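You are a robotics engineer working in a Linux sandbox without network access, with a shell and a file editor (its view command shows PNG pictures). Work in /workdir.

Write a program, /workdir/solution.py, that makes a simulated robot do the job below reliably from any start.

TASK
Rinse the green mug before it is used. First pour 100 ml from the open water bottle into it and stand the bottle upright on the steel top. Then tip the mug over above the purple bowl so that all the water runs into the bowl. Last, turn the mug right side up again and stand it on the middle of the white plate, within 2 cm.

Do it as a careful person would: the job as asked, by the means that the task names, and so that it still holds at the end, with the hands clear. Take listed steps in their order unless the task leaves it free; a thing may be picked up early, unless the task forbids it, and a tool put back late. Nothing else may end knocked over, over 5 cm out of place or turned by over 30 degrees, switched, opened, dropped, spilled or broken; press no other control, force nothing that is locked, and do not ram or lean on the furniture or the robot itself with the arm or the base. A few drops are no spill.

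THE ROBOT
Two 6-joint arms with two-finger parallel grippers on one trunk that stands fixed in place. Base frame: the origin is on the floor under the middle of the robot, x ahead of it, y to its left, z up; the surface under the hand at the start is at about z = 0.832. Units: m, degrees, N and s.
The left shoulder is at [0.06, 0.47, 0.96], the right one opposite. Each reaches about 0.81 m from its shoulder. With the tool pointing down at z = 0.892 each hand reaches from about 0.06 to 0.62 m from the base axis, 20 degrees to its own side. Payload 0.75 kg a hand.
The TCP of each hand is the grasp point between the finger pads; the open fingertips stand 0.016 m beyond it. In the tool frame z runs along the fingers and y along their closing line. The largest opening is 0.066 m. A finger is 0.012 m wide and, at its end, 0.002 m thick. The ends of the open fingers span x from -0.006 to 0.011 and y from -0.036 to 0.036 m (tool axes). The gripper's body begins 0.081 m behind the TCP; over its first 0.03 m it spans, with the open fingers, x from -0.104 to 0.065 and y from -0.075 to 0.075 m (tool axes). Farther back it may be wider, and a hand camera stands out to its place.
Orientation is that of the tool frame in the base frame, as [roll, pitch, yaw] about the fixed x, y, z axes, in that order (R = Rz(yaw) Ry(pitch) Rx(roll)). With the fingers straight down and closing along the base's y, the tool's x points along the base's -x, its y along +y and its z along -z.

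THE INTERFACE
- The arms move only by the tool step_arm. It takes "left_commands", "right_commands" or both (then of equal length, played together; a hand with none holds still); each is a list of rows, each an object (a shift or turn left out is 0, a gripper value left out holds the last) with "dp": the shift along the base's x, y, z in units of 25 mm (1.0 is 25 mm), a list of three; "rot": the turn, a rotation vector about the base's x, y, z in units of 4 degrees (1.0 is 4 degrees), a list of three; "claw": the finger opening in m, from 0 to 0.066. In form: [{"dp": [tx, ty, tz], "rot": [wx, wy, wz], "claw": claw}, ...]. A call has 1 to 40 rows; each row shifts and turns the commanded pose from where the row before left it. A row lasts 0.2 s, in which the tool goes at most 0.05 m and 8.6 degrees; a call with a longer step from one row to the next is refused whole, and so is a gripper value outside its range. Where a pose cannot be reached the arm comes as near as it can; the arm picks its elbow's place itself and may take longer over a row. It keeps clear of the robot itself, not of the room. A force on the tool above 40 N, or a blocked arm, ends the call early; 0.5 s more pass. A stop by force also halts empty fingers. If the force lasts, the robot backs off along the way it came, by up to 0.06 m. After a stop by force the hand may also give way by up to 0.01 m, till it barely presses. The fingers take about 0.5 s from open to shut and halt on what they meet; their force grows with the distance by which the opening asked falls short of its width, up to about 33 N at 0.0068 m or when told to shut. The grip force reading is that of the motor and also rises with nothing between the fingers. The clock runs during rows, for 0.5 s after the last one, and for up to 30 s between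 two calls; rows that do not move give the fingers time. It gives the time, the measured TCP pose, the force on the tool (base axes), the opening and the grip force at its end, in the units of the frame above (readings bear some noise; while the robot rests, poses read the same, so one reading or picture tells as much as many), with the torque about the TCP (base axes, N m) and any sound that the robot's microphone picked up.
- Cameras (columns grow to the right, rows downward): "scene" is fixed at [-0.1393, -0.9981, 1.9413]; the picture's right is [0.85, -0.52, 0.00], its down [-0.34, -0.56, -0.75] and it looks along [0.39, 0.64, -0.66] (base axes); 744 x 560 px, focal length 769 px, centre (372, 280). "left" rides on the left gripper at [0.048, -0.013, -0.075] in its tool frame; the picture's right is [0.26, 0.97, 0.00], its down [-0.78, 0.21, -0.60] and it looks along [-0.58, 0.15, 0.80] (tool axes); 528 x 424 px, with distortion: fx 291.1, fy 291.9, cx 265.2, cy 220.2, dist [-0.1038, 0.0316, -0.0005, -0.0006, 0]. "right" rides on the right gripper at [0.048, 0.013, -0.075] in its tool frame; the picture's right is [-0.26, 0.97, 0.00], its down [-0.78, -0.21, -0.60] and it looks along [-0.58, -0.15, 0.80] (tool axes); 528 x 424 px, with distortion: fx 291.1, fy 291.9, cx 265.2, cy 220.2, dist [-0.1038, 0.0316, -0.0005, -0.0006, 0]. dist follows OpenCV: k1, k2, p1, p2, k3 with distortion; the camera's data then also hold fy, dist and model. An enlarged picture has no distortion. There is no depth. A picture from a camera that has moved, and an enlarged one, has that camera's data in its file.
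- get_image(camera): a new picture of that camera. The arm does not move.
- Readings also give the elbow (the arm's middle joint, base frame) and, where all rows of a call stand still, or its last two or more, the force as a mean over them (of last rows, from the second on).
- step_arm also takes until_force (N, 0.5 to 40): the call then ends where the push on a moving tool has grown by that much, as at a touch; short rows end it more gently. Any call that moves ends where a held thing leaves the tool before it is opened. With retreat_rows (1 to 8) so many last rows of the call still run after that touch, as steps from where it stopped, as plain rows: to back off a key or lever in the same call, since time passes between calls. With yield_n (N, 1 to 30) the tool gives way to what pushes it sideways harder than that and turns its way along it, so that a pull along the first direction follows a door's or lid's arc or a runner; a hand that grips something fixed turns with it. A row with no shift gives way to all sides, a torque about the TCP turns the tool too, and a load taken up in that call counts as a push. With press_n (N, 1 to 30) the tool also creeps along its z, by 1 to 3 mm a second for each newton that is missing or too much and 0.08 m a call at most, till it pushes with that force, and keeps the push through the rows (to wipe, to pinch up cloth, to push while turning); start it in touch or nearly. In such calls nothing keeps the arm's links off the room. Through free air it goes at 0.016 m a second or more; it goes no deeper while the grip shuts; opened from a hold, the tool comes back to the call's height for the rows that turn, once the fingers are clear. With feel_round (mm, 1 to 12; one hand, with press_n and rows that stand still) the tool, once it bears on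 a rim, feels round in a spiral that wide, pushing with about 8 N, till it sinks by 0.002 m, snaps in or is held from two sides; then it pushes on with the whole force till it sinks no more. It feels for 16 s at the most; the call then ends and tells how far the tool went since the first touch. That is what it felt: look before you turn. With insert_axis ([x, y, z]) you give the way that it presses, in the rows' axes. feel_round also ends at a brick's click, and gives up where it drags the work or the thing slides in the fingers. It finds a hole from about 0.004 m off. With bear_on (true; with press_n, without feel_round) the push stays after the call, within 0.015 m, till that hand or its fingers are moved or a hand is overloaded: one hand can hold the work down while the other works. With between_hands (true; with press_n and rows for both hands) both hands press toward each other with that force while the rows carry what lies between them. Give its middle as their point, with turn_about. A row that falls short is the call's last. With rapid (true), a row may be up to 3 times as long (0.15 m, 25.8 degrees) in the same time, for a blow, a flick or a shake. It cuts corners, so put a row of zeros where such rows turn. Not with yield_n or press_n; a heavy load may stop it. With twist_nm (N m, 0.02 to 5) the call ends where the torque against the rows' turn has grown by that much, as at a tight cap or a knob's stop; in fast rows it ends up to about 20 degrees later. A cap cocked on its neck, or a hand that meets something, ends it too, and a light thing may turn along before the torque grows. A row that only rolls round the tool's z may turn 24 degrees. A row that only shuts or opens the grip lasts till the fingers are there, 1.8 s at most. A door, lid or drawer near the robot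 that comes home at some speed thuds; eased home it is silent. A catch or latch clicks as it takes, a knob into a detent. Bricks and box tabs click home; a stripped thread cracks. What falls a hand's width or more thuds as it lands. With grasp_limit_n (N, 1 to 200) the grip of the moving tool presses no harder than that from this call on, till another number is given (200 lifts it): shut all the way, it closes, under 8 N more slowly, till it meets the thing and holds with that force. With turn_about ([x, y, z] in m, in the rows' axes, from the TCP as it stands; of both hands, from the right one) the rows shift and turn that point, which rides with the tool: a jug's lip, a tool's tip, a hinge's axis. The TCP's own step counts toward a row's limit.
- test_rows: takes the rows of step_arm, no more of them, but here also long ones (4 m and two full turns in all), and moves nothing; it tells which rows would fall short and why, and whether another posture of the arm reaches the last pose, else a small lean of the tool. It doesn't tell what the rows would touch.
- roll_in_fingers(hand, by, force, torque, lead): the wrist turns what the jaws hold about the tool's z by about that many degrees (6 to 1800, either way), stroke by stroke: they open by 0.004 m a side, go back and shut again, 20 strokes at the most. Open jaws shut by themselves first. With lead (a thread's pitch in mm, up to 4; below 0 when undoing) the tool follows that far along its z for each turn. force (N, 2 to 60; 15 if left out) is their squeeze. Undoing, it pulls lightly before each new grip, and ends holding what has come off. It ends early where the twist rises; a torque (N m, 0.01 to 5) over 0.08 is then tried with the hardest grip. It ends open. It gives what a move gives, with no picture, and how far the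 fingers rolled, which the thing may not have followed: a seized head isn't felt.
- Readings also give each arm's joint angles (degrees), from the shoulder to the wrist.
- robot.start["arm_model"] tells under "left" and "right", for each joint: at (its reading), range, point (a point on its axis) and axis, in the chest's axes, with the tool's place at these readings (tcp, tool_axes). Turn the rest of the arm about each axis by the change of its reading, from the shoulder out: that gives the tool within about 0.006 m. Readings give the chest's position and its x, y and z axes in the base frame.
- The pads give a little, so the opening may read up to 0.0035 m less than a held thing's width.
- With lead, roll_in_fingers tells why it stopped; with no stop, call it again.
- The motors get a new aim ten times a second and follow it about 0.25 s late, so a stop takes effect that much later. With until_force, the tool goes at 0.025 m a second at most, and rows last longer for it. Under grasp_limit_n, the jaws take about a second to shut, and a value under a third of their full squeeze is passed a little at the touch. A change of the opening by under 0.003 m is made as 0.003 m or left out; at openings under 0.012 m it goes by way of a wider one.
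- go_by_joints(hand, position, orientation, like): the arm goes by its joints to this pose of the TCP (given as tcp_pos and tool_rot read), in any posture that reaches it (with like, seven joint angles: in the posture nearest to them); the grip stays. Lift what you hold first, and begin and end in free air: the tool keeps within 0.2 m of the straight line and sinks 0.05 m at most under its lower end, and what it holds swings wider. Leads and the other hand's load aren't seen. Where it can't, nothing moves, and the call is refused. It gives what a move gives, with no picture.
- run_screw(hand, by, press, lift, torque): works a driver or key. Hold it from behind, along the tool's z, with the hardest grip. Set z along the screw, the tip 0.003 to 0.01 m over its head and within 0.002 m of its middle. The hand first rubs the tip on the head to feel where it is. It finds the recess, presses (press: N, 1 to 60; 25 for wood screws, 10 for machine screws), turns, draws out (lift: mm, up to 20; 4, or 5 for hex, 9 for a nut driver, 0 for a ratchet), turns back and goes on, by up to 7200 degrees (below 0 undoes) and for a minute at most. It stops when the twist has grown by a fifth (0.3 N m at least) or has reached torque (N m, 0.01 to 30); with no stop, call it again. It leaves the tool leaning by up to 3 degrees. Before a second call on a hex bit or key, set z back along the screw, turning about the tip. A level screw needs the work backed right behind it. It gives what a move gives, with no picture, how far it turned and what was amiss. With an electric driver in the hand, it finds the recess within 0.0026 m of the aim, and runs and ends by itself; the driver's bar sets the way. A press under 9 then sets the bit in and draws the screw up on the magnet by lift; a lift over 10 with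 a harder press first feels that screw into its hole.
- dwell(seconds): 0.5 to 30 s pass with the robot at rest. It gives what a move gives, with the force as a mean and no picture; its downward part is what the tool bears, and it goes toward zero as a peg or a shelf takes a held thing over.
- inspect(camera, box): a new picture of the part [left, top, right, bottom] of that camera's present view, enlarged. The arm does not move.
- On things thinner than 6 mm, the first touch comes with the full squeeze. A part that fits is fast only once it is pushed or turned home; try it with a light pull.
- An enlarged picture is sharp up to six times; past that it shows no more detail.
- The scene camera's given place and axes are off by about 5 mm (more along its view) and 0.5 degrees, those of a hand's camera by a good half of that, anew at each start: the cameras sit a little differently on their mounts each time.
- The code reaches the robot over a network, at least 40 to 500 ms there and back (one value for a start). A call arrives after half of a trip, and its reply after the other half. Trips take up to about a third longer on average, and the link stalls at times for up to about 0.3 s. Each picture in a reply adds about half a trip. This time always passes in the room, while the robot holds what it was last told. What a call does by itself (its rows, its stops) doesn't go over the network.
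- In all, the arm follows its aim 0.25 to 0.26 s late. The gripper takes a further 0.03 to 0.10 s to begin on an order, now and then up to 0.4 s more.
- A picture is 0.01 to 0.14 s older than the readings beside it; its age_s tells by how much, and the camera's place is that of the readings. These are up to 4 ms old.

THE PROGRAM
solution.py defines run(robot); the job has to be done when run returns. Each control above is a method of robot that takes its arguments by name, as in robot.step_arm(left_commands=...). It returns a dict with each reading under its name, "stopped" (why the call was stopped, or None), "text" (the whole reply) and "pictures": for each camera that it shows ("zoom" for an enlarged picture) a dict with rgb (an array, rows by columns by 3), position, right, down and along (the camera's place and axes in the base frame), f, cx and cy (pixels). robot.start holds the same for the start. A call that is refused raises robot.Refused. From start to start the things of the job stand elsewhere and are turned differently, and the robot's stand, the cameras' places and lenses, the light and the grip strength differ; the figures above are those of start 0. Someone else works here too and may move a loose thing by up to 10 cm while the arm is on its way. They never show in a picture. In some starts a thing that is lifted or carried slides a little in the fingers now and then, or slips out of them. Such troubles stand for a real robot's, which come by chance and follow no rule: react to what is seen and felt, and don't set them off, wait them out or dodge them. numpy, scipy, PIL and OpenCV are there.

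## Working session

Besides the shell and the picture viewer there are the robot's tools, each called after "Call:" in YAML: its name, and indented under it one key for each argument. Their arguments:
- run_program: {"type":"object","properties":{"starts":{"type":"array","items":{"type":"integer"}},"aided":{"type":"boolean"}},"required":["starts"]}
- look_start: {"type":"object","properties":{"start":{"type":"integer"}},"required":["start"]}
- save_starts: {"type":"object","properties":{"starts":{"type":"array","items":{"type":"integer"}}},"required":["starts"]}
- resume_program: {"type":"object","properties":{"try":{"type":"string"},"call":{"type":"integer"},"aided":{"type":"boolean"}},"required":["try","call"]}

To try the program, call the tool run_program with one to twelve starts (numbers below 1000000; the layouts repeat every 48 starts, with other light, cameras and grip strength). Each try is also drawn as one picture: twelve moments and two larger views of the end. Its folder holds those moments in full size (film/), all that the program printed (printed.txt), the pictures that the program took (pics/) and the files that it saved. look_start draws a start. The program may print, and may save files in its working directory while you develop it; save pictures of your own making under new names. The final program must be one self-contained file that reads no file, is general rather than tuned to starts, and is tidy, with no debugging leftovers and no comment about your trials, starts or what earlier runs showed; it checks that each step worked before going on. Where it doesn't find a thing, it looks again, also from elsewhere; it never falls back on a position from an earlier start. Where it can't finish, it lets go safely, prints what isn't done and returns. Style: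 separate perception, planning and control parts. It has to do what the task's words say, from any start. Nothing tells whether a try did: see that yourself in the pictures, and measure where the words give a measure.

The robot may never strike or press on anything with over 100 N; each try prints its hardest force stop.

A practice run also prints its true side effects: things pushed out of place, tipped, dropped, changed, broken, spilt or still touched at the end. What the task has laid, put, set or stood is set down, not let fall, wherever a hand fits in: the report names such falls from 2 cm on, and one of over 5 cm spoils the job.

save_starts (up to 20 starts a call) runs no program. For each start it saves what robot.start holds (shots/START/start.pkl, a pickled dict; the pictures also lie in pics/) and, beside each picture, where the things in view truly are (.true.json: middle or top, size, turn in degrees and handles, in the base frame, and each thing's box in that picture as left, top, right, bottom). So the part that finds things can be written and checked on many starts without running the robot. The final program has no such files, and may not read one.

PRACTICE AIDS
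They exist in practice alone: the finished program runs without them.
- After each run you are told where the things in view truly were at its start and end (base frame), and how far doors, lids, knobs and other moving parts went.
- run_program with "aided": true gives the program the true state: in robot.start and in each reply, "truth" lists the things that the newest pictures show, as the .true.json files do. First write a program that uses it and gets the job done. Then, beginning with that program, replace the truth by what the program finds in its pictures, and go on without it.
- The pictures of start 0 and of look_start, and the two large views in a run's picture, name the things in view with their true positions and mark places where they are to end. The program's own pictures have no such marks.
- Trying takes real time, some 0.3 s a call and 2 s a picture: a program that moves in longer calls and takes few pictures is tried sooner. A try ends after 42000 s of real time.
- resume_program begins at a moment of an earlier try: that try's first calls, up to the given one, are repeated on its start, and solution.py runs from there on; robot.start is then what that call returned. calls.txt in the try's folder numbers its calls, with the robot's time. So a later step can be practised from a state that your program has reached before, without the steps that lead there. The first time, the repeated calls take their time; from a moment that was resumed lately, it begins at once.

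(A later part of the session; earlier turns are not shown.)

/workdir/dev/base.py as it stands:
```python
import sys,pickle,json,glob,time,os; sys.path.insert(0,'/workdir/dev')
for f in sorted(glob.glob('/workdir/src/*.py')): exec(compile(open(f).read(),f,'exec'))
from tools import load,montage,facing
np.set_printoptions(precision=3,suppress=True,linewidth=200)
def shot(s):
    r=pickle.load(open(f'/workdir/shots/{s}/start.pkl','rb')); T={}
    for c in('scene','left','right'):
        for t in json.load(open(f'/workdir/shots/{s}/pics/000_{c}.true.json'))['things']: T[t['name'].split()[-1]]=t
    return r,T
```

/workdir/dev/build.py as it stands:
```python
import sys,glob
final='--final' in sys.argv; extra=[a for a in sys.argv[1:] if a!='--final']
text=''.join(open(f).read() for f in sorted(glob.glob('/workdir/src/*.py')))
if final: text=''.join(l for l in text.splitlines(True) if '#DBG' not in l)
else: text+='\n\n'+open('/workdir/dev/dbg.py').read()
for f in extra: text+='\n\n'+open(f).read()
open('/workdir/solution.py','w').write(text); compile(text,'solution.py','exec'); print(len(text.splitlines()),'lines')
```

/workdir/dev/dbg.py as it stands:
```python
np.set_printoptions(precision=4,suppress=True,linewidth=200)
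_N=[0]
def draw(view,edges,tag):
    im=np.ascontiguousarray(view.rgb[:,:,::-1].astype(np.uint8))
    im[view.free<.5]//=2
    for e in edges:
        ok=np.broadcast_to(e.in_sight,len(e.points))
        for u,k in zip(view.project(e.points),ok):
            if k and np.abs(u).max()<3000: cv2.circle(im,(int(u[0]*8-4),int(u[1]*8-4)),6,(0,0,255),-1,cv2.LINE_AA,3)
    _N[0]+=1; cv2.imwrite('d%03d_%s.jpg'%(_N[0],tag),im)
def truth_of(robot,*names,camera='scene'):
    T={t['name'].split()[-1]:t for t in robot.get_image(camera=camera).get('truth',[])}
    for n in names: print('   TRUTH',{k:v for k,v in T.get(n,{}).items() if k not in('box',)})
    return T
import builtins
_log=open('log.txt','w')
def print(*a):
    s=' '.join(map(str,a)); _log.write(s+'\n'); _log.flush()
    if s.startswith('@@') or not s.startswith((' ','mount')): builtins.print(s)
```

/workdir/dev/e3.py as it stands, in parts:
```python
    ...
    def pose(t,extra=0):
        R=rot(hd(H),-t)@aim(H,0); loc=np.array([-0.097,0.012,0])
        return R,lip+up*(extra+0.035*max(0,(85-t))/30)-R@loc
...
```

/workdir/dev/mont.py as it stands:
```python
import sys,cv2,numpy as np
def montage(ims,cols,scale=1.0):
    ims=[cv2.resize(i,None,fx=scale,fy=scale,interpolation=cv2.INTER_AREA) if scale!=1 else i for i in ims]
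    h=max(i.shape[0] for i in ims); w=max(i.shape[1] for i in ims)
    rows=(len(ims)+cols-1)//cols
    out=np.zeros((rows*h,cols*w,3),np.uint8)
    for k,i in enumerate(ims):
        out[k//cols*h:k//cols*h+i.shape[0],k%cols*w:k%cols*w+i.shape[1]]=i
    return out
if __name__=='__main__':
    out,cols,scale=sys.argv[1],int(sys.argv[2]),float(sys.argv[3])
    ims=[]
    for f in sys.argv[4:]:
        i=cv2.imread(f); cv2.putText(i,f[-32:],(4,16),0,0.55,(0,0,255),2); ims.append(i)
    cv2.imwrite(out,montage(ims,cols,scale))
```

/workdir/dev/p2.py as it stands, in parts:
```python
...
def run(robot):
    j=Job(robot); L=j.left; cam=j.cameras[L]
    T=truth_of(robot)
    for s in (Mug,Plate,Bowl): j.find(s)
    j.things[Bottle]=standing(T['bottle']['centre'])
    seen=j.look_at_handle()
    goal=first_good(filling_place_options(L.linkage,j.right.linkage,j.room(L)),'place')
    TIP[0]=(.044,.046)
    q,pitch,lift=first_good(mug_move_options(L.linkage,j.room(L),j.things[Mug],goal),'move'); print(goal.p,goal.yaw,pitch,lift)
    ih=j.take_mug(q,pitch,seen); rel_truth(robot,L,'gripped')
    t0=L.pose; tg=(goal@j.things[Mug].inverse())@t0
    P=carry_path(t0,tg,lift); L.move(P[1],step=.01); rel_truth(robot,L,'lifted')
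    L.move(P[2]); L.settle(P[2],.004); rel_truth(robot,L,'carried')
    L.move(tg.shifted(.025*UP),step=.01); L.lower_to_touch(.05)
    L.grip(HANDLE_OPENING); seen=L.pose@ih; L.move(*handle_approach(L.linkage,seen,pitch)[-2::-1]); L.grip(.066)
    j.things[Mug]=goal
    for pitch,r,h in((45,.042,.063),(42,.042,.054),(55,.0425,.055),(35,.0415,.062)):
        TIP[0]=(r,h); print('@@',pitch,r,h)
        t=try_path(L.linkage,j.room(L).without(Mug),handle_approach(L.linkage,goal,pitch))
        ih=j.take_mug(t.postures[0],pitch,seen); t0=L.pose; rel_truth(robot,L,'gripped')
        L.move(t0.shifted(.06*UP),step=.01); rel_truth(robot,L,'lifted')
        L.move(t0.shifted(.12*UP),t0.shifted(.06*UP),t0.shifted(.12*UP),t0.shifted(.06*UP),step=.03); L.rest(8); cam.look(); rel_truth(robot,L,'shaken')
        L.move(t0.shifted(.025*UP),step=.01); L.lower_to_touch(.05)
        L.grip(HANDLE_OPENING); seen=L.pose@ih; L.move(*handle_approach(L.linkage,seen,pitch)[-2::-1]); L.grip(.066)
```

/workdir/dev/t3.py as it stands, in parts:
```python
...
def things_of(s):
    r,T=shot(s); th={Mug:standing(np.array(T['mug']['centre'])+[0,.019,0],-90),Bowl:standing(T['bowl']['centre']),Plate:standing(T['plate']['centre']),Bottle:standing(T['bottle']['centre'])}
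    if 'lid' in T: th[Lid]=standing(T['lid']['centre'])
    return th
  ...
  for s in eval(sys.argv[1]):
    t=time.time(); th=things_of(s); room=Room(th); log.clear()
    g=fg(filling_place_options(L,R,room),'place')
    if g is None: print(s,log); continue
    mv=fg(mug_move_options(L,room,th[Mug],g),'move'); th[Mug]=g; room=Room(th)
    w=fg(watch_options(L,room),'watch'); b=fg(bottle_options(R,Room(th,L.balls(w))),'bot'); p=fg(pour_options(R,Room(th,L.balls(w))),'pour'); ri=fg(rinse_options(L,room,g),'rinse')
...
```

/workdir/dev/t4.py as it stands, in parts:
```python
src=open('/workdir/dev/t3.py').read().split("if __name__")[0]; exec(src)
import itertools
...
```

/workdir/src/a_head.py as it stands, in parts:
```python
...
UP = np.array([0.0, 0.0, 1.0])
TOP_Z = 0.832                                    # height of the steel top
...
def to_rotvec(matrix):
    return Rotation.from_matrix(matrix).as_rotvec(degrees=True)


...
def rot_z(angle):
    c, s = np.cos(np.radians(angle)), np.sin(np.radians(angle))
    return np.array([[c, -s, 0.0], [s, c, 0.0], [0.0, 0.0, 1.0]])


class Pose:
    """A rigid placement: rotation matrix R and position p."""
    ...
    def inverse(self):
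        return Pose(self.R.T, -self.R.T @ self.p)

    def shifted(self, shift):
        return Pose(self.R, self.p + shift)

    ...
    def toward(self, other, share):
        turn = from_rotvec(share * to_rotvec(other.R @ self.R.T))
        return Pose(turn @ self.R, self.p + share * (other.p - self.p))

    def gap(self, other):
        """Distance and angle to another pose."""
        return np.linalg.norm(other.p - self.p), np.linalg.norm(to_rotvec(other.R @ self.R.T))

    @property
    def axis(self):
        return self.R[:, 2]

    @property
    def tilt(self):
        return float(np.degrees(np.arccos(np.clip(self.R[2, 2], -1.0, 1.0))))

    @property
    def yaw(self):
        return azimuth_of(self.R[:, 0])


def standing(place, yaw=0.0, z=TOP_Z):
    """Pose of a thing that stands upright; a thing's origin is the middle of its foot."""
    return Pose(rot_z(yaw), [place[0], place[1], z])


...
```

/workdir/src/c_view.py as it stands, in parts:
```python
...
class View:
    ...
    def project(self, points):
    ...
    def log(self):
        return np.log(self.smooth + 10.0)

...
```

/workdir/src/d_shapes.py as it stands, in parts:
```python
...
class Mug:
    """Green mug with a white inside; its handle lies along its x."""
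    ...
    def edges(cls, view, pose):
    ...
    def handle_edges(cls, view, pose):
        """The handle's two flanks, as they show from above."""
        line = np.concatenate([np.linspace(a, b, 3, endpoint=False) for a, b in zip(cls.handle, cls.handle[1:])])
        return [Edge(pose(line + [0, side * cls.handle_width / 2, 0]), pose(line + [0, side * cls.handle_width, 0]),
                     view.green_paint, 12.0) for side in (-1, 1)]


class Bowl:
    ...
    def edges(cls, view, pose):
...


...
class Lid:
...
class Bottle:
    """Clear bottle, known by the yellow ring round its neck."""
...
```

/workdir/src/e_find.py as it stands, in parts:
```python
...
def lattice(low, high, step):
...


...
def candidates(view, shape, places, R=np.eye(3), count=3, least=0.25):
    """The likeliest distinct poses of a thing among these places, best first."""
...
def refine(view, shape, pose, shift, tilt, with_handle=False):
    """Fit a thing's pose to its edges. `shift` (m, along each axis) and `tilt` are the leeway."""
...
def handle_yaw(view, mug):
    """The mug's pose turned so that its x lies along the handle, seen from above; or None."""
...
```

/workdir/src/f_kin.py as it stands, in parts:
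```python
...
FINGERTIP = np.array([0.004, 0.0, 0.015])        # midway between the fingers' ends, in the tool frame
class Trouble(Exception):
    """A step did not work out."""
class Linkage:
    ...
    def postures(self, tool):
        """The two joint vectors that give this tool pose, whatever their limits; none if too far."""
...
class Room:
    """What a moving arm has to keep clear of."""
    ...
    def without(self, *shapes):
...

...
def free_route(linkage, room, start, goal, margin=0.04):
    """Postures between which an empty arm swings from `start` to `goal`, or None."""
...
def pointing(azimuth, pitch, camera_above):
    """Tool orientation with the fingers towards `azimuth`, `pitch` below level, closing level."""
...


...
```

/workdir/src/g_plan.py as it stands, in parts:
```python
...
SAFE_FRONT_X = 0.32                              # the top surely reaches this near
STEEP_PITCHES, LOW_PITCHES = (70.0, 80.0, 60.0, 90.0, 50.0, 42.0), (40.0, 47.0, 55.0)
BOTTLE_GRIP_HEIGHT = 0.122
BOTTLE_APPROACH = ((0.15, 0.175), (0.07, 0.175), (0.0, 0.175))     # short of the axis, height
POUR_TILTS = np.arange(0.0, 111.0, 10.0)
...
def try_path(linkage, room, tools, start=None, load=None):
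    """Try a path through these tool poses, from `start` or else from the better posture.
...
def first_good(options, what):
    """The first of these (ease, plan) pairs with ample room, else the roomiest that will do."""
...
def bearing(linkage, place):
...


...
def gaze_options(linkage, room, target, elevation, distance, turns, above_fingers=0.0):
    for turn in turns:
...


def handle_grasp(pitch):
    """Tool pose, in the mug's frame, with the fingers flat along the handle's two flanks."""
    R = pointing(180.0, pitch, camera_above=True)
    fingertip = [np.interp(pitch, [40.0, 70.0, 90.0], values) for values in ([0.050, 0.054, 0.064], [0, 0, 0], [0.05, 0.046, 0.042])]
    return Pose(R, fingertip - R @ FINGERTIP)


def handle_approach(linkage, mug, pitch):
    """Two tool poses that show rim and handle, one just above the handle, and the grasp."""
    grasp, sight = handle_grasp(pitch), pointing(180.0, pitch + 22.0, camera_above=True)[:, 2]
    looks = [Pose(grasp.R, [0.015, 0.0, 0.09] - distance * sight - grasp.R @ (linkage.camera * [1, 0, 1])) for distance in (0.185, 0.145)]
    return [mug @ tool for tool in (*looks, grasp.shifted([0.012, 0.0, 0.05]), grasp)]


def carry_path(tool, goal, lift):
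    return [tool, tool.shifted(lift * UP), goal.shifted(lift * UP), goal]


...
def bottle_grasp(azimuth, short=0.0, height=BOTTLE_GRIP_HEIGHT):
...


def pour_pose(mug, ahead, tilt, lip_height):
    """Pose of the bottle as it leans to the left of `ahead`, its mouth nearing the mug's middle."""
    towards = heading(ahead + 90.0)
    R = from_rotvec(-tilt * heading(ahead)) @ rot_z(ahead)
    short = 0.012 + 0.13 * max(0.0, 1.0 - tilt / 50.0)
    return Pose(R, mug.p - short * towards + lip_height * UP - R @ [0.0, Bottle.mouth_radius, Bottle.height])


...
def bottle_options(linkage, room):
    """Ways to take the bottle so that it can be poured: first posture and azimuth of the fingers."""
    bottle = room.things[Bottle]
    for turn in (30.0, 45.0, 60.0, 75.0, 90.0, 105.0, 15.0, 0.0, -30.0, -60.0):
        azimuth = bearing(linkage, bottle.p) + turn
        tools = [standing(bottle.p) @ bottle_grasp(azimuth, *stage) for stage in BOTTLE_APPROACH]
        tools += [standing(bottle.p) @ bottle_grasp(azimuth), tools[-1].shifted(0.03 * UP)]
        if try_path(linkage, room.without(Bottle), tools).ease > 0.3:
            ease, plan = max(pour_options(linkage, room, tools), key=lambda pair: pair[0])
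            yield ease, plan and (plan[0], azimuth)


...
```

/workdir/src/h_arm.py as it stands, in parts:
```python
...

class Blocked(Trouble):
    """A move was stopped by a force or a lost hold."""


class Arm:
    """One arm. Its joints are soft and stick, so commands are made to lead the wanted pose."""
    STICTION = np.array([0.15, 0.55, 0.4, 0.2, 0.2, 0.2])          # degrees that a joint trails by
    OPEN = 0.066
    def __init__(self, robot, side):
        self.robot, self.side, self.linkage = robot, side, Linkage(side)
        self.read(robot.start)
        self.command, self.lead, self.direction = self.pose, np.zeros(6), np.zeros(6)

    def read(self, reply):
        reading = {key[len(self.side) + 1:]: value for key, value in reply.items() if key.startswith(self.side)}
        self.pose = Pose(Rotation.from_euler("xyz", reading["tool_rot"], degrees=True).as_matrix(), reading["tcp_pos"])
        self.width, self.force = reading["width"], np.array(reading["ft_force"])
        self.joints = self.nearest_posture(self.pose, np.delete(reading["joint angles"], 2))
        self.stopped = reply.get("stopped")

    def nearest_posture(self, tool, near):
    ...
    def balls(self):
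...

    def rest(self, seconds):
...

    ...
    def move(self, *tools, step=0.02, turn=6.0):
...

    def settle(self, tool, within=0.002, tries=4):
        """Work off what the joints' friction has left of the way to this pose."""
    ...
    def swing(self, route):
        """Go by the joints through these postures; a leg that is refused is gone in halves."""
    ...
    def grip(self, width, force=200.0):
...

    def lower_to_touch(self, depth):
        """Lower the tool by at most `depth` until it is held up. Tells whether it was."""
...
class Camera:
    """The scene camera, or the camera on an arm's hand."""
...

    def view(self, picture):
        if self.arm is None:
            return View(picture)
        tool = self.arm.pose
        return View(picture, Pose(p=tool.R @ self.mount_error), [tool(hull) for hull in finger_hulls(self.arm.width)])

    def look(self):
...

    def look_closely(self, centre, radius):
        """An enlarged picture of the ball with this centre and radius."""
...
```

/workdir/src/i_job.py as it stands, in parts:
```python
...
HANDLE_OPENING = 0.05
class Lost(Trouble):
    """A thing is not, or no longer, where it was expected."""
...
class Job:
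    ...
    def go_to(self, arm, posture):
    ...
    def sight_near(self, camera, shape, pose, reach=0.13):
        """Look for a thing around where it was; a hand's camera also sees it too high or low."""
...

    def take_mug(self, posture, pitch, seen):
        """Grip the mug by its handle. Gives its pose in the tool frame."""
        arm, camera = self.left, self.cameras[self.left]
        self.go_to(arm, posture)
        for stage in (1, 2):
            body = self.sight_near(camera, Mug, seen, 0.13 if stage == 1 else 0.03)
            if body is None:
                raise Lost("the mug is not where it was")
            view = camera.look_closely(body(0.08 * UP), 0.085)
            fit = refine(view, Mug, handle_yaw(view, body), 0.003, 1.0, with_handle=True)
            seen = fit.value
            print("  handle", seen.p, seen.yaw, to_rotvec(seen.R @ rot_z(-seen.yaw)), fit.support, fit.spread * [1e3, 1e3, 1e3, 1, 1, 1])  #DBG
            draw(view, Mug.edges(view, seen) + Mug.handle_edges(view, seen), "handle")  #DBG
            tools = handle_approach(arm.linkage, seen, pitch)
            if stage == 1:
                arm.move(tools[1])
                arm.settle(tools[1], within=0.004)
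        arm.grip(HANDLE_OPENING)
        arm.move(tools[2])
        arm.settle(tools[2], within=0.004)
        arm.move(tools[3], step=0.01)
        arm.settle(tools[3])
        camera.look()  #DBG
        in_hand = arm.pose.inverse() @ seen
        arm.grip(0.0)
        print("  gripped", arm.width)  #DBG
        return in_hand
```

View /tmp/m.jpg

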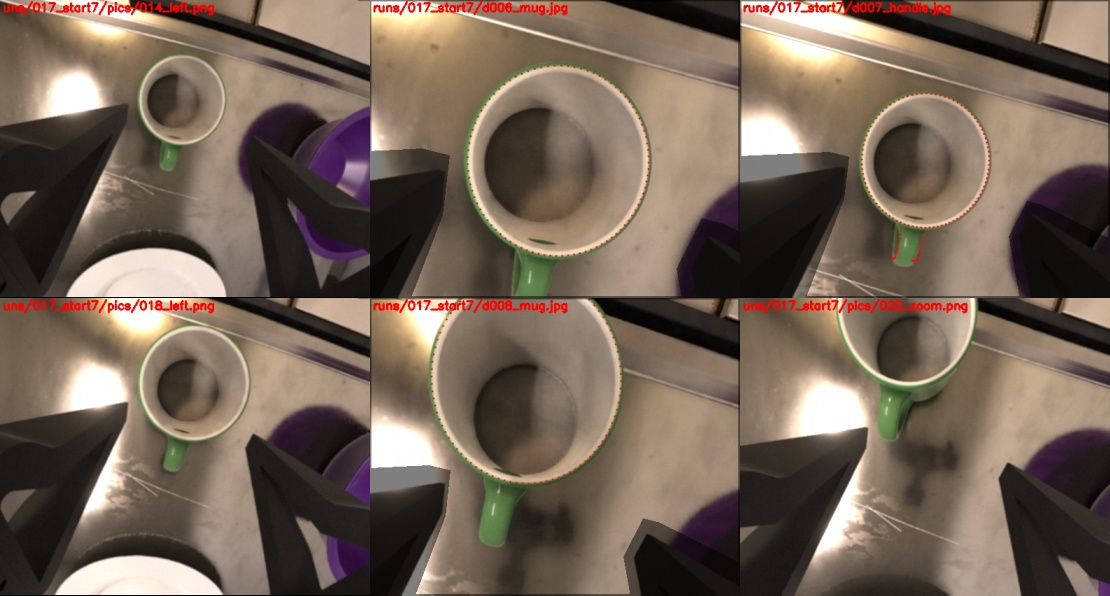

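```bash
cd /workdir && python3 - <<'E'
s=open('src/i_job.py').read()
i=s.index('    def take_mug')
s=s[:i]+'''    def sight_mug(self, expected, reach):
        """The mug's pose, handle and all, as the left hand's camera sees it near `expected`."""
        camera = self.cameras[self.left]
        body = self.sight_near(camera, Mug, expected, reach)
        if body is None:
            raise Lost("the mug is not where it was")
        view = camera.look_closely(body(0.08 * UP), 0.085)
        turned = handle_yaw(view, body)
        fit = turned and refine(view, Mug, turned, 0.003, 1.0, with_handle=True)
        if not fit or fit.support < 0.55:
            raise Lost("the mug's handle does not show")
        print("  handle", fit.value.p, fit.value.yaw, to_rotvec(fit.value.R @ rot_z(-fit.value.yaw)), fit.support, fit.spread * [1e3, 1e3, 1e3, 1, 1, 1])  #DBG
        draw(view, Mug.edges(view, fit.value) + Mug.handle_edges(view, fit.value), "handle")  #DBG
        return fit.value

    def take_mug(self, posture, pitch, seen):
        """Grip the mug by its handle. Gives its pose in the tool frame."""
        arm, camera = self.left, self.cameras[self.left]
        self.go_to(arm, posture)
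        for stage in range(5):
            try:
                now = self.sight_mug(seen, 0.13)
            except Lost:
                arm.rest(1.0)
                continue
            shift, seen = now.gap(seen)[0], now
            tools = handle_approach(arm.linkage, seen, pitch)
            if stage and shift < 0.008:
                break
            arm.move(tools[1])
            arm.settle(tools[1], within=0.004)
        arm.grip(HANDLE_OPENING)
        arm.move(tools[2])
        arm.settle(tools[2], within=0.004)
        camera.look()  #DBG
        arm.move(tools[3], step=0.01)
        arm.settle(tools[3])
        camera.look()  #DBG
        in_hand = arm.pose.inverse() @ seen
        arm.grip(0.0)
        print("  gripped", arm.width)  #DBG
        return in_hand
'''
open('src/i_job.py','w').write(s)
s=open('dev/p2.py').read()
s=s.replace("t0=L.pose; tg=(goal@j.things[Mug].inverse())@t0","t0=L.pose; m=t0@ih; tg=(goal@standing(m.p,m.yaw).inverse())@t0")
open('dev/p2.py','w').write(s)
E
python3 dev/build.py dev/p2.py
```

```text
1239 lines
```

Call:
run_program:
  starts: [7]
  aided: true

```text
start 7: the program ran to its end; ended at 179 s after 160 calls; force stops 0; side effects: none; picture: runs/018_start7/film.png
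truly, at the start (base frame, m): sparkling water bottle middle [0.439, -0.342, 0.938], turned 85.0 degrees; mug middle [0.449, 0.295, 0.879], turned -90.0 degrees; steel draining top top [0.54, -0.01, 0.832], turned -90.0 degrees; purple mixing bowl middle [0.723, 0.259, 0.879], turned 9.0 degrees; dinner plate middle [0.468, -0.03, 0.844], turned -90.0 degrees; lid middle [0.48, -0.25, 0.838], turned -90.0 degrees
truly, at the end (base frame, m): sparkling water bottle middle [0.439, -0.342, 0.938], turned 85.0 degrees; mug middle [0.288, 0.096, 0.879], turned 178.0 degrees; steel draining top top [0.54, -0.01, 0.832], turned -90.0 degrees; purple mixing bowl middle [0.723, 0.259, 0.879], turned 9.0 degrees; dinner plate middle [0.468, -0.03, 0.844], turned -90.0 degrees; lid middle [0.48, -0.25, 0.838], turned -90.0 degrees
[0.32  0.168 0.832] 170.7260539024031 70.0 0.06
@@ gripped tool [0.4398 0.2616 0.8875] w 0.0083 mug [0.445, 0.296, 0.88] -92.0 1 [0.832, 0.928]
@@ lifted tool [0.4392 0.2615 0.932 ] w 0.0083 mug [0.444, 0.295, 0.919] -91.0 6 [0.865, 0.973]
@@ carried tool [0.2665 0.1727 0.9498] w 0.0083 mug [0.304, 0.161, 0.936] 171.0 9 [0.879, 0.993]
@@ 45 0.042 0.063
@@ gripped tool [0.2577 0.1697 0.9002] w 0.0108 mug [0.299, 0.155, 0.88] 179.0 0 [0.832, 0.927]
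@@ lifted tool [0.2576 0.1705 0.9516] w 0.0104 mug [0.291, 0.159, 0.924] 179.0 17 [0.861, 0.987]
@@ shaken tool [0.2567 0.1686 0.967 ] w 0.0104 mug [0.291, 0.155, 0.941] 178.0 16 [0.878, 1.003]
@@ 42 0.042 0.054
@@ gripped tool [0.2479 0.1688 0.8895] w 0.0101 mug [0.29, 0.154, 0.88] 180.0 0 [0.832, 0.927]
@@ lifted tool [0.2468 0.1699 0.9394] w 0.0101 mug [0.288, 0.158, 0.921] -179.0 11 [0.863, 0.98]
@@ shaken tool [0.2484 0.1674 0.9563] w 0.0101 mug [0.289, 0.154, 0.939] -180.0 10 [0.881, 0.997]
@@ 55 0.0425 0.055
@@ gripped tool [0.257  0.1087 0.8932] w 0.0101 mug [0.299, 0.099, 0.88] -178.0 0 [0.832, 0.927]
@@ lifted tool [0.2571 0.1101 0.9388] w 0.0101 mug [0.296, 0.102, 0.915] -178.0 13 [0.855, 0.975]
@@ shaken tool [0.2565 0.1085 0.9623] w 0.0101 mug [0.295, 0.099, 0.939] -179.0 12 [0.88, 0.999]
@@ 35 0.0415 0.062
@@ gripped tool [0.2494 0.1156 0.8939] w 0.0101 mug [0.288, 0.099, 0.88] 179.0 0 [0.832, 0.927]
@@ lifted tool [0.247  0.1179 0.9418] w 0.0101 mug [0.287, 0.104, 0.929] 179.0 2 [0.88, 0.978]
@@ shaken tool [0.2522 0.118  0.9623] w 0.0101 mug [0.293, 0.103, 0.95] 180.0 1 [0.901, 0.999]
```

```bash
cd /workdir && ls runs/018_start7/pics/*left.png | head -14; python3 dev/mont.py /tmp/m.jpg 4 0.55 runs/010_start7/pics/058_zoom.png runs/010_start7/pics/100_zoom.png runs/010_start7/pics/105_zoom.png runs/010_start7/pics/108_zoom.png $(ls runs/018_start7/pics/*left.png | sed -n '5,6p;9,10p'); tail -25 runs/010_start7/printed.txt | cut -c1-200
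```

```text
runs/018_start7/pics/000_left.png
runs/018_start7/pics/009_left.png
runs/018_start7/pics/014_left.png
runs/018_start7/pics/018_left.png
runs/018_start7/pics/022_left.png
runs/018_start7/pics/028_left.png
runs/018_start7/pics/030_left.png
runs/018_start7/pics/047_left.png
runs/018_start7/pics/051_left.png
runs/018_start7/pics/057_left.png
runs/018_start7/pics/059_left.png
runs/018_start7/pics/067_left.png
runs/018_start7/pics/078_left.png
runs/018_start7/pics/083_left.png
 right t 44.5 p [ 0.4204 -0.0009  0.9955] err mm [0. 0. 0.] deg [0. 0. 0.] q [ 51.3  23.4 109.9  -5.2 -40.3 -35.6] F [10.2, 9.2, -9.5] T [0.24, -0.09, 0.08] w 0.0569 6.1
 right t 48.9 p [0.4056 0.0078 1.0132] err mm [-1.3 -0.3 22.2] deg [ 0.9 -0.8  1.2] q [ 53.7  22.1 110.2  -2.  -42.1 -58.6] F [5.0, 3.8, 4.6] T [-0.32, 0.38, 0.07] w 0.0572 7.0
   truth {'name': 'sparkling water bottle', 'centre': [0.426, -0.012, 1.0], 'yaw': 70.0, 'tilt': 58, 'foot_top_z': [0.907, 1.093]}
70 right t 51.1 p [0.4085 0.0059 1.0116] err mm [-2.7  0.8 16.1] deg [ 1.  -0.2  1.5] q [ 53.1  22.2 110.2  -3.  -42.1 -67.4] F [0.0, 1.6, -2.1] T [0.57, -0.01, -0.06] w 0.0572 6.4
   truth {'name': 'sparkling water bottle', 'centre': [0.43, -0.014, 1.001], 'yaw': 67.0, 'tilt': 67, 'foot_top_z': [0.92, 1.082]}
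76 right t 55.6 p [0.4104 0.004  1.0097] err mm [-2.3 -0.1 11.1] deg [0.2 0.3 2.1] q [ 52.5  22.2 110.2  -4.4 -41.5 -72.4] F [-1.0, 0.5, -5.0] T [0.55, -0.01, -0.03] w 0.0572 6.7
   truth {'name': 'sparkling water bottle', 'centre': [0.432, -0.016, 1.0], 'yaw': 64.0, 'tilt': 73, 'foot_top_z': [0.928, 1.072]}
79 right t 59.9 p [0.4105 0.004  1.0088] err mm [-2.5  0.2  8.6] deg [0.  0.5 2.1] q [ 52.5  22.2 110.2  -4.5 -41.3 -75.3] F [-3.4, -1.1, -5.7] T [0.53, 0.0, -0.06] w 0.0572 6.8
   truth {'name': 'sparkling water bottle', 'centre': [0.432, -0.017, 1.0], 'yaw': 63.0, 'tilt': 76, 'foot_top_z': [0.933, 1.068]}
82 right t 64.1 p [0.4105 0.004  1.0074] err mm [-2.7  0.3  5.6] deg [-0.6  0.5  2.2] q [ 52.5  22.2 110.2  -4.6 -40.9 -78.5] F [-2.3, -1.8, -6.7] T [0.55, -0.02, -0.05] w 0.0572 7.4
   truth {'name': 'sparkling water bottle', 'centre': [0.432, -0.017, 1.0], 'yaw': 61.0, 'tilt': 80, 'foot_top_z': [0.938, 1.062]}
84 right t 68.2 p [0.4106 0.004  1.0072] err mm [-2.6  0.3  4.3] deg [-0.5  0.7  2.2] q [ 52.5  22.2 110.2  -4.6 -40.9 -80.4] F [-1.7, -1.5, -6.0] T [0.27, 0.09, -0.09] w 0.0572 7.0
   truth {'name': 'sparkling water bottle', 'centre': [0.433, -0.017, 1.0], 'yaw': 60.0, 'tilt': 82, 'foot_top_z': [0.941, 1.059]}
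86 right t 72.7 p [0.4108 0.0037 1.006 ] err mm [-2.3 -0.1  0.9] deg [-0.7  1.3  2.1] q [ 52.5  22.2 110.2  -4.6 -40.5 -82. ] F [3.2, 2.8, -8.8] T [0.54, 0.05, 0.05] w 0.0569 6.1
   truth {'name': 'sparkling water bottle', 'centre': [0.433, -0.017, 0.999], 'yaw': 60.0, 'tilt': 83, 'foot_top_z': [0.942, 1.057]}
88 right t 76.6 p [0.4109 0.0033 1.0072] err mm [-2.  -0.6 -1.3] deg [-0.6  1.8  2.4] q [ 52.3  21.9 110.2  -5.3 -40.  -82.9] F [-1.4, -1.4, -9.4] T [0.22, 0.31, 0.02] w 0.0572 6.2
   truth {'name': 'sparkling water bottle', 'centre': [0.433, -0.018, 1.001], 'yaw': 59.0, 'tilt': 84, 'foot_top_z': [0.946, 1.056]}
90 right t 80.8 p [0.4109 0.0032 1.0097] err mm [-1.7 -0.9 -2.2] deg [-0.7  1.6  2.1] q [ 52.4  21.6 110.2  -4.7 -39.8 -85.6] F [0.5, -0.8, -10.1] T [0.29, 0.14, 0.06] w 0.0569 6.1
   truth {'name': 'sparkling water bottle', 'centre': [0.433, -0.018, 1.004], 'yaw': 58.0, 'tilt': 86, 'foot_top_z': [0.952, 1.055]}
92 right t 85.0 p [0.4112 0.0037 1.0122] err mm [-1.  -0.7 -3.1] deg [-1.1  1.7  2.3] q [ 52.4  21.2 109.9  -5.1 -38.8 -87.4] F [-0.9, -1.2, -12.0] T [0.4, -0.07, 0.13] w 0.0572 6.4
   truth {'name': 'sparkling water bottle', 'centre': [0.433, -0.017, 1.007], 'yaw': 57.0, 'tilt': 88, 'foot_top_z': [0.96, 1.055]}
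 right t 103.0 p [0.402  0.0104 1.0123] err mm [ 1.6 -2.3 24.7] deg [ 1.3 -1.6  0.3] q [ 54.7  22.4 110.3   0.5 -43.1 -51. ] F [3.7, 0.7, 4.5] T [-0.34, 0.26, 0.23] w 0.0569 6.7
```

View /tmp/m.jpg

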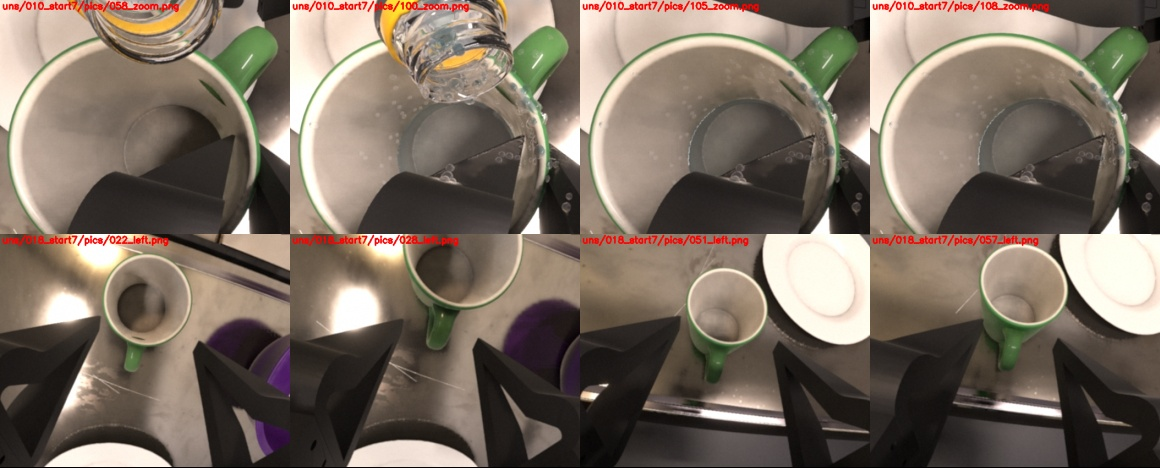

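```bash
cd /workdir && python3 - <<'E'
s=open('src/h_arm.py').read()
s=s.replace('''class Blocked(Trouble):
    """A move was stopped by a force or a lost hold."""
''','''class Blocked(Trouble):
    """A move was stopped by a force or a lost hold."""


class Lost(Trouble):
    """A thing is not, or no longer, where it was expected."""
''')
s=s.replace('''        self.command, self.lead, self.direction = self.pose, np.zeros(6), np.zeros(6)
''','''        self.command, self.lead, self.direction = self.pose, np.zeros(6), np.zeros(6)
        self.home, self.camera = self.joints, Camera(robot, self)
''')
s=s.replace('''        self.stopped = reply.get("stopped")
''','''        self.stopped, self.time = reply.get("stopped"), reply["time_s"]
''')
s+='''
    def sight(self, shape, places, R=np.eye(3)):
        """The thing's pose as this camera sees it among these places, or None."""
        shift, tilt = (0.02, 4.0) if self.arm else ([0.02, 0.02, 0.0005], 0.7)
        for guess in candidates(self.look(), shape, places, R):
            close = self.look_closely(guess(0.9 * shape.height * UP), shape.view_radius)
            fit = refine(close, shape, guess, shift, tilt)
            print("  sight", self.name, shape.name, round(guess.score, 2), guess.p, "fit", fit.value.p, round(fit.value.tilt, 1), round(fit.support, 2), (fit.spread * [1e3, 1e3, 1e3, 1, 1, 1]).round(1))  #DBG
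            draw(close, shape.edges(close, fit.value), shape.name)  #DBG
            if fit.support > 0.55:
                return fit.value
        return None

    def sight_near(self, shape, pose, reach):
        """Look for a thing around this pose; a hand's camera may also see it too high or low."""
        spread = np.array([reach, reach, min(reach, 0.03) if self.arm else 0.0])
        return self.sight(shape, pose.p + lattice(-spread, spread, [shape.grid, shape.grid, 0.015]), pose.R)
'''
open('src/h_arm.py','w').write(s)

s=open('src/e_find.py').read()
s+='''

def levelled(camera, pose):
    """Where on the top a thing stands, taking its seeming tilt for an error of the camera's pose."""
    upright = pose.turned(np.degrees(np.cross(pose.axis, UP)), camera)
    return standing(upright.p, upright.yaw)
'''
open('src/e_find.py','w').write(s)

s=open('src/g_plan.py').read()
i=s.index('def handle_grasp'); k=s.index('def carry_path')
s=s[:i]+'''def handle_grasp(pitch):
    """Tool pose, in the mug's frame, with the fingers flat along the flanks of the handle's upper
    arm and their ends against the wall below it, which keeps the mug from swinging down."""
    R = pointing(180.0, pitch, camera_above=True)
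    fingertip = np.array([0.040, 0.0, np.interp(pitch, [40.0, 70.0], [0.056, 0.048])])
    return Pose(R, fingertip - R @ FINGERTIP)


def handle_approach(linkage, mug, pitch):
    """Tool poses to the handle: two that show rim and handle, one above it, one astride it, the grasp."""
    grasp, sight = handle_grasp(pitch), pointing(180.0, pitch + 22.0, camera_above=True)[:, 2]
    looks = [Pose(grasp.R, [0.015, 0.0, 0.09] - distance * sight - grasp.R @ (linkage.camera * [1, 0, 1]))
             for distance in (0.185, 0.145)]
    return [mug @ tool for tool in (*looks, grasp.shifted([0.022, 0.0, 0.04]), grasp.shifted([0.012, 0.0, 0.0]), grasp)]


'''+s[k:]
s=s.replace("STEEP_PITCHES, LOW_PITCHES = (70.0, 80.0, 60.0, 90.0, 50.0, 42.0)","STEEP_PITCHES, LOW_PITCHES = (65.0, 55.0, 75.0, 45.0)")
open('src/g_plan.py','w').write(s)
E
cat > /tmp/t.py <<'E'
s=open('/workdir/dev/t3.py').read()
s=s.replace("room=Room(th); log.clear()","HOME=np.array([60.1,24.5,33,0,123,60.1]); room=Room(th,R.balls(HOME)); log.clear()").replace("th[Mug]=g; room=Room(th)","th[Mug]=g; room=Room(th,R.balls(HOME))")
open('/workdir/dev/t3.py','w').write(s)
E
python3 /tmp/t.py; mv src/i_job.py /tmp/i_job_old.py; (python3 dev/t3.py 'range(0,48,2)' > /tmp/a.txt &  python3 dev/t3.py 'range(1,48,2)' > /tmp/b.txt; wait); cat /tmp/a.txt /tmp/b.txt | grep -v "^  *plan" | sort -n | cut -c1-150
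```

```text
0 ['place -1.00/0']
1 [0.303 0.185] 0.7 0.08 (65.0, 0.06) -18 40.0 1s
2 [ 0.5   -0.104] 0.57 0.038 (45.0, 0.06) -28 47.0 place 0.73/11 move 0.73/8 rinse 0.60/12 6s
3 [0.319 0.272] 0.79 0.062 (65.0, 0.06) -21 40.0 1s
4 [0.273 0.204] 0.71 0.067 (65.0, 0.06) 67 40.0 0s
5 [0.267 0.215] 0.72 0.061 (65.0, 0.06) -6 40.0 1s
6 [0.365 0.155] 0.7 0.083 (65.0, 0.06) -50 40.0 1s
7 [0.335 0.168] 0.69 0.067 (65.0, 0.06) -41 40.0 2s
8 [0.287 0.191] 0.7 0.08 (65.0, 0.06) -39 40.0 1s
9 [0.335 0.127] 0.66 0.071 (75.0, 0.06) -48 40.0 place 0.78/3 move 0.78/8 3s
10 [0.31  0.185] 0.7 0.053 (65.0, 0.06) -41 40.0 1s
11 [0.244 0.26 ] 0.75 0.06 (65.0, 0.06) -13 55.0 rinse 0.87/18 2s
12 [ 0.558 -0.   ] 0.68 0.058 (45.0, 0.06) -11 40.0 bot 0.60/6 rinse 0.56/12 2s
13 [0.258 0.214] 0.71 0.053 (65.0, 0.06) -6 40.0 1s
14 [0.257 0.197] 0.7 0.108 (65.0, 0.06) -20 40.0 1s
15 [0.298 0.217] 0.73 0.053 (65.0, 0.06) -29 40.0 1s
16 [0.273 0.198] 0.7 0.063 (65.0, 0.06) -34 40.0 1s
17 [0.278 0.191] 0.7 0.098 (65.0, 0.06) -28 40.0 1s
18 [0.25  0.227] 0.72 0.052 (65.0, 0.06) -39 47.0 1s
19 [0.32  0.176] 0.7 0.058 (65.0, 0.06) -32 40.0 1s
20 [0.32  0.286] 0.8 0.057 (65.0, 0.06) 13 40.0 place 0.85/10 bot 0.85/6 pour 0.85/5 3s
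21 [0.288 0.189] 0.7 0.107 (65.0, 0.06) -13 40.0 1s
22 [0.635 0.045] 0.77 0.051 (45.0, 0.06) 72 47.0 rinse 0.90/12 2s
23 [0.316 0.23 ] 0.75 0.057 (65.0, 0.06) -20 40.0 1s
24 [0.305 0.174] 0.69 0.077 (65.0, 0.06) -24 40.0 1s
25 [0.32  0.239] 0.76 0.065 (65.0, 0.06) -21 40.0 1s
26 [0.32  0.234] 0.75 0.051 (65.0, 0.06) -27 40.0 1s
27 [0.32 0.21] 0.73 0.054 (65.0, 0.06) -25 40.0 1s
28 [0.547 0.031] 0.7 0.059 (45.0, 0.06) -28 47.0 bot 0.71/6 2s
29 [0.32  0.181] 0.7 0.064 (65.0, 0.06) 52 40.0 0s
30 [0.635 0.027] 0.76 0.041 (45.0, 0.06) 77 40.0 place 0.85/11 move 0.85/8 rinse 0.56/12 3s
31 [0.32 0.28] 0.79 0.061 (65.0, 0.06) -18 40.0 2s
32 [0.32  0.265] 0.78 0.061 (65.0, 0.06) 82 40.0 0s
33 [0.335 0.173] 0.7 0.06 (65.0, 0.06) -40 40.0 1s
34 [0.257 0.2  ] 0.7 0.066 (65.0, 0.06) -11 40.0 1s
35 [0.32  0.169] 0.69 0.067 (65.0, 0.06) 50 40.0 0s
36 [0.273 0.195] 0.7 0.104 (65.0, 0.06) -31 40.0 1s
37 [0.32  0.176] 0.7 0.077 (65.0, 0.06) -47 40.0 1s
38 [0.293 0.283] 0.79 0.061 (65.0, 0.06) -18 55.0 1s
39 [0.32  0.184] 0.7 0.057 (65.0, 0.06) 53 40.0 0s
40 [0.256 0.189] 0.69 0.069 (65.0, 0.06) -38 40.0 1s
41 [0.305 0.258] 0.77 0.062 (65.0, 0.06) -31 40.0 1s
42 [0.308 0.2  ] 0.71 0.06 (65.0, 0.06) -22 40.0 2s
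43 [0.302 0.185] 0.7 0.062 (65.0, 0.06) -10 40.0 1s
44 [0.32 0.26] 0.77 0.061 (65.0, 0.06) 78 40.0 0s
45 [0.268 0.2  ] 0.7 0.072 (65.0, 0.06) 60 40.0 0s
46 [0.304 0.263] 0.77 0.051 (65.0, 0.06) -16 40.0 1s
47 [0.365 0.159] 0.7 0.079 (75.0, 0.06) 55 40.0 0s
```

```bash
cd /workdir && cat > /tmp/t.py <<'E'
__name__='x'
exec(open('/workdir/dev/t3.py').read())
HOME=np.array([60.1,24.5,33,0,123,60.1])
for s in (0,2,9,12,30):
    th=things_of(s); print(s,{k.name:v.p[:2] for k,v in th.items()})
    for other in (None,R.balls(HOME)):
        room=Room(th,other).without(Mug)
        print([ (p,round(try_path(L,room,handle_approach(L,th[Mug],p)).ease,2)) for p in (45,55,65,75,85,90)])
E
python3 /tmp/t.py
```

```text
0 {'mug': array([0.251, 0.117]), 'bowl': array([0.662, 0.16 ]), 'plate': array([ 0.37 , -0.137]), 'bottle': array([ 0.446, -0.427]), 'lid': array([ 0.48, -0.3 ])}
[(45, -1.0), (55, -1.0), (65, np.float64(0.94)), (75, 1.66), (85, 1.67), (90, 1.68)]
[(45, -1.0), (55, -1.0), (65, -0.79), (75, 0.12), (85, 1.18), (90, 1.68)]
2 {'mug': array([0.388, 0.33 ]), 'bowl': array([0.736, 0.289]), 'plate': array([0.42, 0.09]), 'bottle': array([ 0.36 , -0.284]), 'lid': array([ 0.53, -0.25])}
[(45, 0.99), (55, 1.76), (65, 1.69), (75, 1.66), (85, 1.67), (90, 1.68)]
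[(45, 0.99), (55, 1.76), (65, 1.69), (75, 1.66), (85, 1.67), (90, 1.68)]
9 {'mug': array([0.33 , 0.117]), 'bowl': array([0.567, 0.199]), 'plate': array([ 0.37 , -0.113]), 'bottle': array([ 0.335, -0.413]), 'lid': array([ 0.48, -0.3 ])}
[(45, -1.0), (55, -1.0), (65, np.float64(0.18)), (75, np.float64(1.29)), (85, 1.57), (90, 1.59)]
[(45, -1.0), (55, -1.0), (65, -0.14), (75, 0.78), (85, 1.57), (90, 1.59)]
12 {'mug': array([0.343, 0.436]), 'bowl': array([0.736, 0.342]), 'plate': array([0.37 , 0.133]), 'bottle': array([ 0.288, -0.21 ])}
[(45, 0.99), (55, 1.76), (65, 1.69), (75, 1.66), (85, 1.67), (90, 1.68)]
[(45, 0.99), (55, 1.76), (65, 1.69), (75, 1.66), (85, 1.67), (90, 1.68)]
30 {'mug': array([0.375, 0.386]), 'bowl': array([0.759, 0.317]), 'plate': array([0.436, 0.102]), 'bottle': array([ 0.36 , -0.153])}
[(45, 0.99), (55, 1.76), (65, 1.69), (75, 1.66), (85, 1.67), (90, 1.68)]
[(45, 0.99), (55, 1.76), (65, 1.69), (75, 1.66), (85, 1.67), (90, 1.68)]
```

```bash
cd /workdir && python3 - <<'E'
s=open('src/g_plan.py').read()
i=s.index('def handle_grasp'); k=s.index('def carry_path')
s=s[:i]+'''def handle_grasp(pitch):
    """Tool pose, in the mug's frame, with the fingers flat along the flanks of the handle's upper
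    arm and their ends against the wall below it, which keeps the mug from swinging down."""
    R = pointing(180.0, pitch, camera_above=True)
    out, up = (np.interp(pitch, [40.0, 70.0, 90.0], values) for values in ([0.039, 0.042, 0.062], [0.057, 0.048, 0.042]))
    return Pose(R, [out, 0.0, up] - R @ FINGERTIP)


def handle_approach(linkage, mug, pitch):
    """Two tool poses that show rim and handle, one just above the handle, and the grasp."""
    grasp, sight = handle_grasp(pitch), pointing(180.0, pitch + 22.0, camera_above=True)[:, 2]
    looks = [Pose(grasp.R, [0.015, 0.0, 0.09] - distance * sight - grasp.R @ (linkage.camera * [1, 0, 1]))
             for distance in (0.185, 0.145)]
    return [mug @ tool for tool in (*looks, grasp.shifted([0.018, 0.0, 0.035]), grasp)]


'''+s[k:]
s=s.replace("(65.0, 55.0, 75.0, 45.0)","(65.0, 55.0, 75.0, 85.0, 45.0)")
s=s.replace("BOTTLE_GRIP_HEIGHT = 0.122\n","BOTTLE_GRIP_HEIGHT, BOTTLE_LIFT = 0.122, 0.06\n")
s=s.replace('''        tools = [standing(bottle.p) @ bottle_grasp(azimuth, *stage) for stage in BOTTLE_APPROACH]
        tools += [standing(bottle.p) @ bottle_grasp(azimuth), tools[-1].shifted(0.03 * UP)]
''','''        tools = bottle_approach(bottle, azimuth)
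        tools.append(tools[-1].shifted(BOTTLE_LIFT * UP))
''')
s=s.replace('''def pour_pose(''','''def bottle_approach(bottle, azimuth):
    """Tool poses that come up to the bottle's neck and slide down over its shoulder to the grasp."""
    return [standing(bottle.p, z=bottle.p[2]) @ bottle_grasp(azimuth, *stage) for stage in BOTTLE_APPROACH]


def pour_pose(''')
s=s.replace("BOTTLE_APPROACH = ((0.15, 0.175), (0.07, 0.175), (0.0, 0.175))     # short of the axis, height","BOTTLE_APPROACH = ((0.15, 0.175), (0.07, 0.175), (0.0, 0.175), (0.0, BOTTLE_GRIP_HEIGHT))   # short of the axis, height")
open('src/g_plan.py','w').write(s)
E
cat > src/i_work.py <<'E'


# ======================================================================================
# Control: the workplace
# ======================================================================================

class Workplace:
    """The arms, the scene camera, and where the things were last seen."""
    AREA = ([0.17, -0.58, TOP_Z], [0.88, 0.55, TOP_Z])
    LOOKOUTS = {Mug: (("left", 0.34, 0.27), ("left", 0.40, 0.05), ("left", 0.55, 0.25), ("right", 0.50, -0.10)),
                Plate: (("right", 0.42, -0.03), ("left", 0.42, 0.05)),
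                Bowl: (("left", 0.62, 0.22), ("left", 0.60, 0.05), ("right", 0.62, -0.05)),
                Bottle: (("right", 0.36, -0.30), ("right", 0.40, -0.15), ("right", 0.40, -0.42))}

    def __init__(self, robot):
        self.left, self.right = Arm(robot, "left"), Arm(robot, "right")
        self.scene = Camera(robot)
        self.things = {}

    def room(self, arm):
        return Room(dict(self.things), (self.right if arm is self.left else self.left).balls())

    def go_to(self, arm, posture):
        route = free_route(arm.linkage, self.room(arm), arm.joints, posture)
        if route is None:
            raise Trouble(f"the {arm.side} arm has no free way")
        arm.swing(route)

    def go_home(self, arm):
        if np.abs(arm.joints - arm.home).max() > 3.0:
            self.go_to(arm, arm.home)

    def survey(self):
        for shape in (Bottle, Mug, Plate, Bowl):
            self.find(shape)
        self.find_lid()

    def find(self, shape):
        """Search with the scene camera, then with the hands' cameras from high above."""
        places = lattice(*self.AREA, shape.grid)
        pose = self.scene.sight(shape, places)
        for side, x, y in self.LOOKOUTS[shape]:
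            if pose is None:
                pose = self.look_out(getattr(self, side), shape, np.array([x, y, TOP_Z]), places)
        if pose is None:
            raise Trouble(f"the {shape.name} was not found")
        self.things[shape] = standing(pose.p)

    def look_out(self, arm, shape, target, places):
        try:
            self.go_to(arm, first_good(lookout_options(arm.linkage, self.room(arm), target), "look around"))
        except Trouble:
            return None
        pose = arm.camera.sight(shape, np.concatenate([places + rise * UP for rise in (-0.02, 0.0, 0.02)]))
        pose = levelled(arm.camera.place, pose) if pose else self.scene.sight(shape, places)
        self.go_home(arm)
        return pose

    def find_lid(self):
        """The bottle's lid only has to be kept clear of; it may be missing or hidden."""
        view, places = self.scene.look(), lattice(*self.AREA, Lid.grid)
        ring = view.project(self.things[Bottle](Bottle.ring_heights[0] * UP))
        found = candidates(view, Lid, places[np.linalg.norm(view.project(places) - ring, axis=1) > 22.0], least=0.55)
        if found:
            self.things[Lid] = found[0]

    def refresh(self, *shapes):
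        """Note where these things are now, as far as the scene camera sees them."""
        for shape in shapes:
            pose = self.scene.sight_near(shape, standing(self.things[shape].p), 0.13)
            if pose is not None:
                self.things[shape] = standing(pose.p, self.things[shape].yaw)
E
python3 - <<'E'
s=open('/workdir/src/g_plan.py').read()
s=s.replace('''def handle_grasp(''','''def lookout_options(linkage, room, target):
    """Postures, higher than any of the things, from which a hand's camera surveys the top."""
    for elevation, distance in ((72.0, 0.46), (60.0, 0.50)):
        yield from gaze_options(linkage, room, target, elevation, distance, (0.0, 25.0, -25.0), above_fingers=6.0)


def handle_grasp(''',1)
open('/workdir/src/g_plan.py','w').write(s)
s=open('/workdir/src/h_arm.py').read()
s=s.replace('''    def view(self, picture):''','''    @property
    def place(self):
        return self.arm.pose(self.first.camera.p) if self.arm else self.first.camera.p

    def view(self, picture):''')
open('/workdir/src/h_arm.py','w').write(s)
E
cat > /workdir/dev/p3.py <<'E'
def run(robot):
    w=Workplace(robot); T=truth_of(robot); R=w.right
    for t in robot.start.get('truth',[]): T.setdefault(t['name'].split()[-1],t)
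    w.survey()
    out=[]
    for s,p in w.things.items():
        if s.name in T: out.append('%s %s'%(s.name,np.round((p.p[:2]-T[s.name]['centre'][:2]-np.array([0,.019*(s is Mug)]))*1e3)))
        else: out.append(s.name+'?')
    print('@@',*out,'t',R.time)
    b=w.things[Bottle]
    for turn in (45,60,30,75,90,15):
        az=bearing(R.linkage,b.p)+turn; t=try_path(R.linkage,w.room(R).without(Bottle),bottle_approach(b,az))
        if t.ease>.8: break
    w.go_to(R,t.postures[0]); seen=b; out=[]
    for k in range(4):
        if k:
            tool=bottle_approach(seen,az)[k]; R.move(tool,step=.015); R.settle(tool,.0015)
        now=R.camera.sight_near(Bottle,standing(seen.p,z=seen.p[2]),.1 if k==0 else .02)
        if now is None: print('@@ lost at',k); return
        now=standing(now(.199*UP),z=now(.199*UP)[2]-.199); out.append(np.round((now.p-seen.p)*1e3,1)); seen=now
    R.grip(0.,9.); w0=R.width; t0=R.pose; R.move(t0.shifted(.06*UP),step=.01); R.rest(1)
    R.camera.look(); T2=truth_of(robot,camera='right')
    ok=R.lower_to_touch(.09); R.grip(.066); R.move(*bottle_approach(seen,az)[1::-1])
    print('@@',*out,w0,T2.get('bottle',{}).get('tilt'),T2.get('bottle',{}).get('foot_top_z'),ok)
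E
cd /workdir && python3 dev/build.py dev/p3.py
```

```text
1222 lines
```

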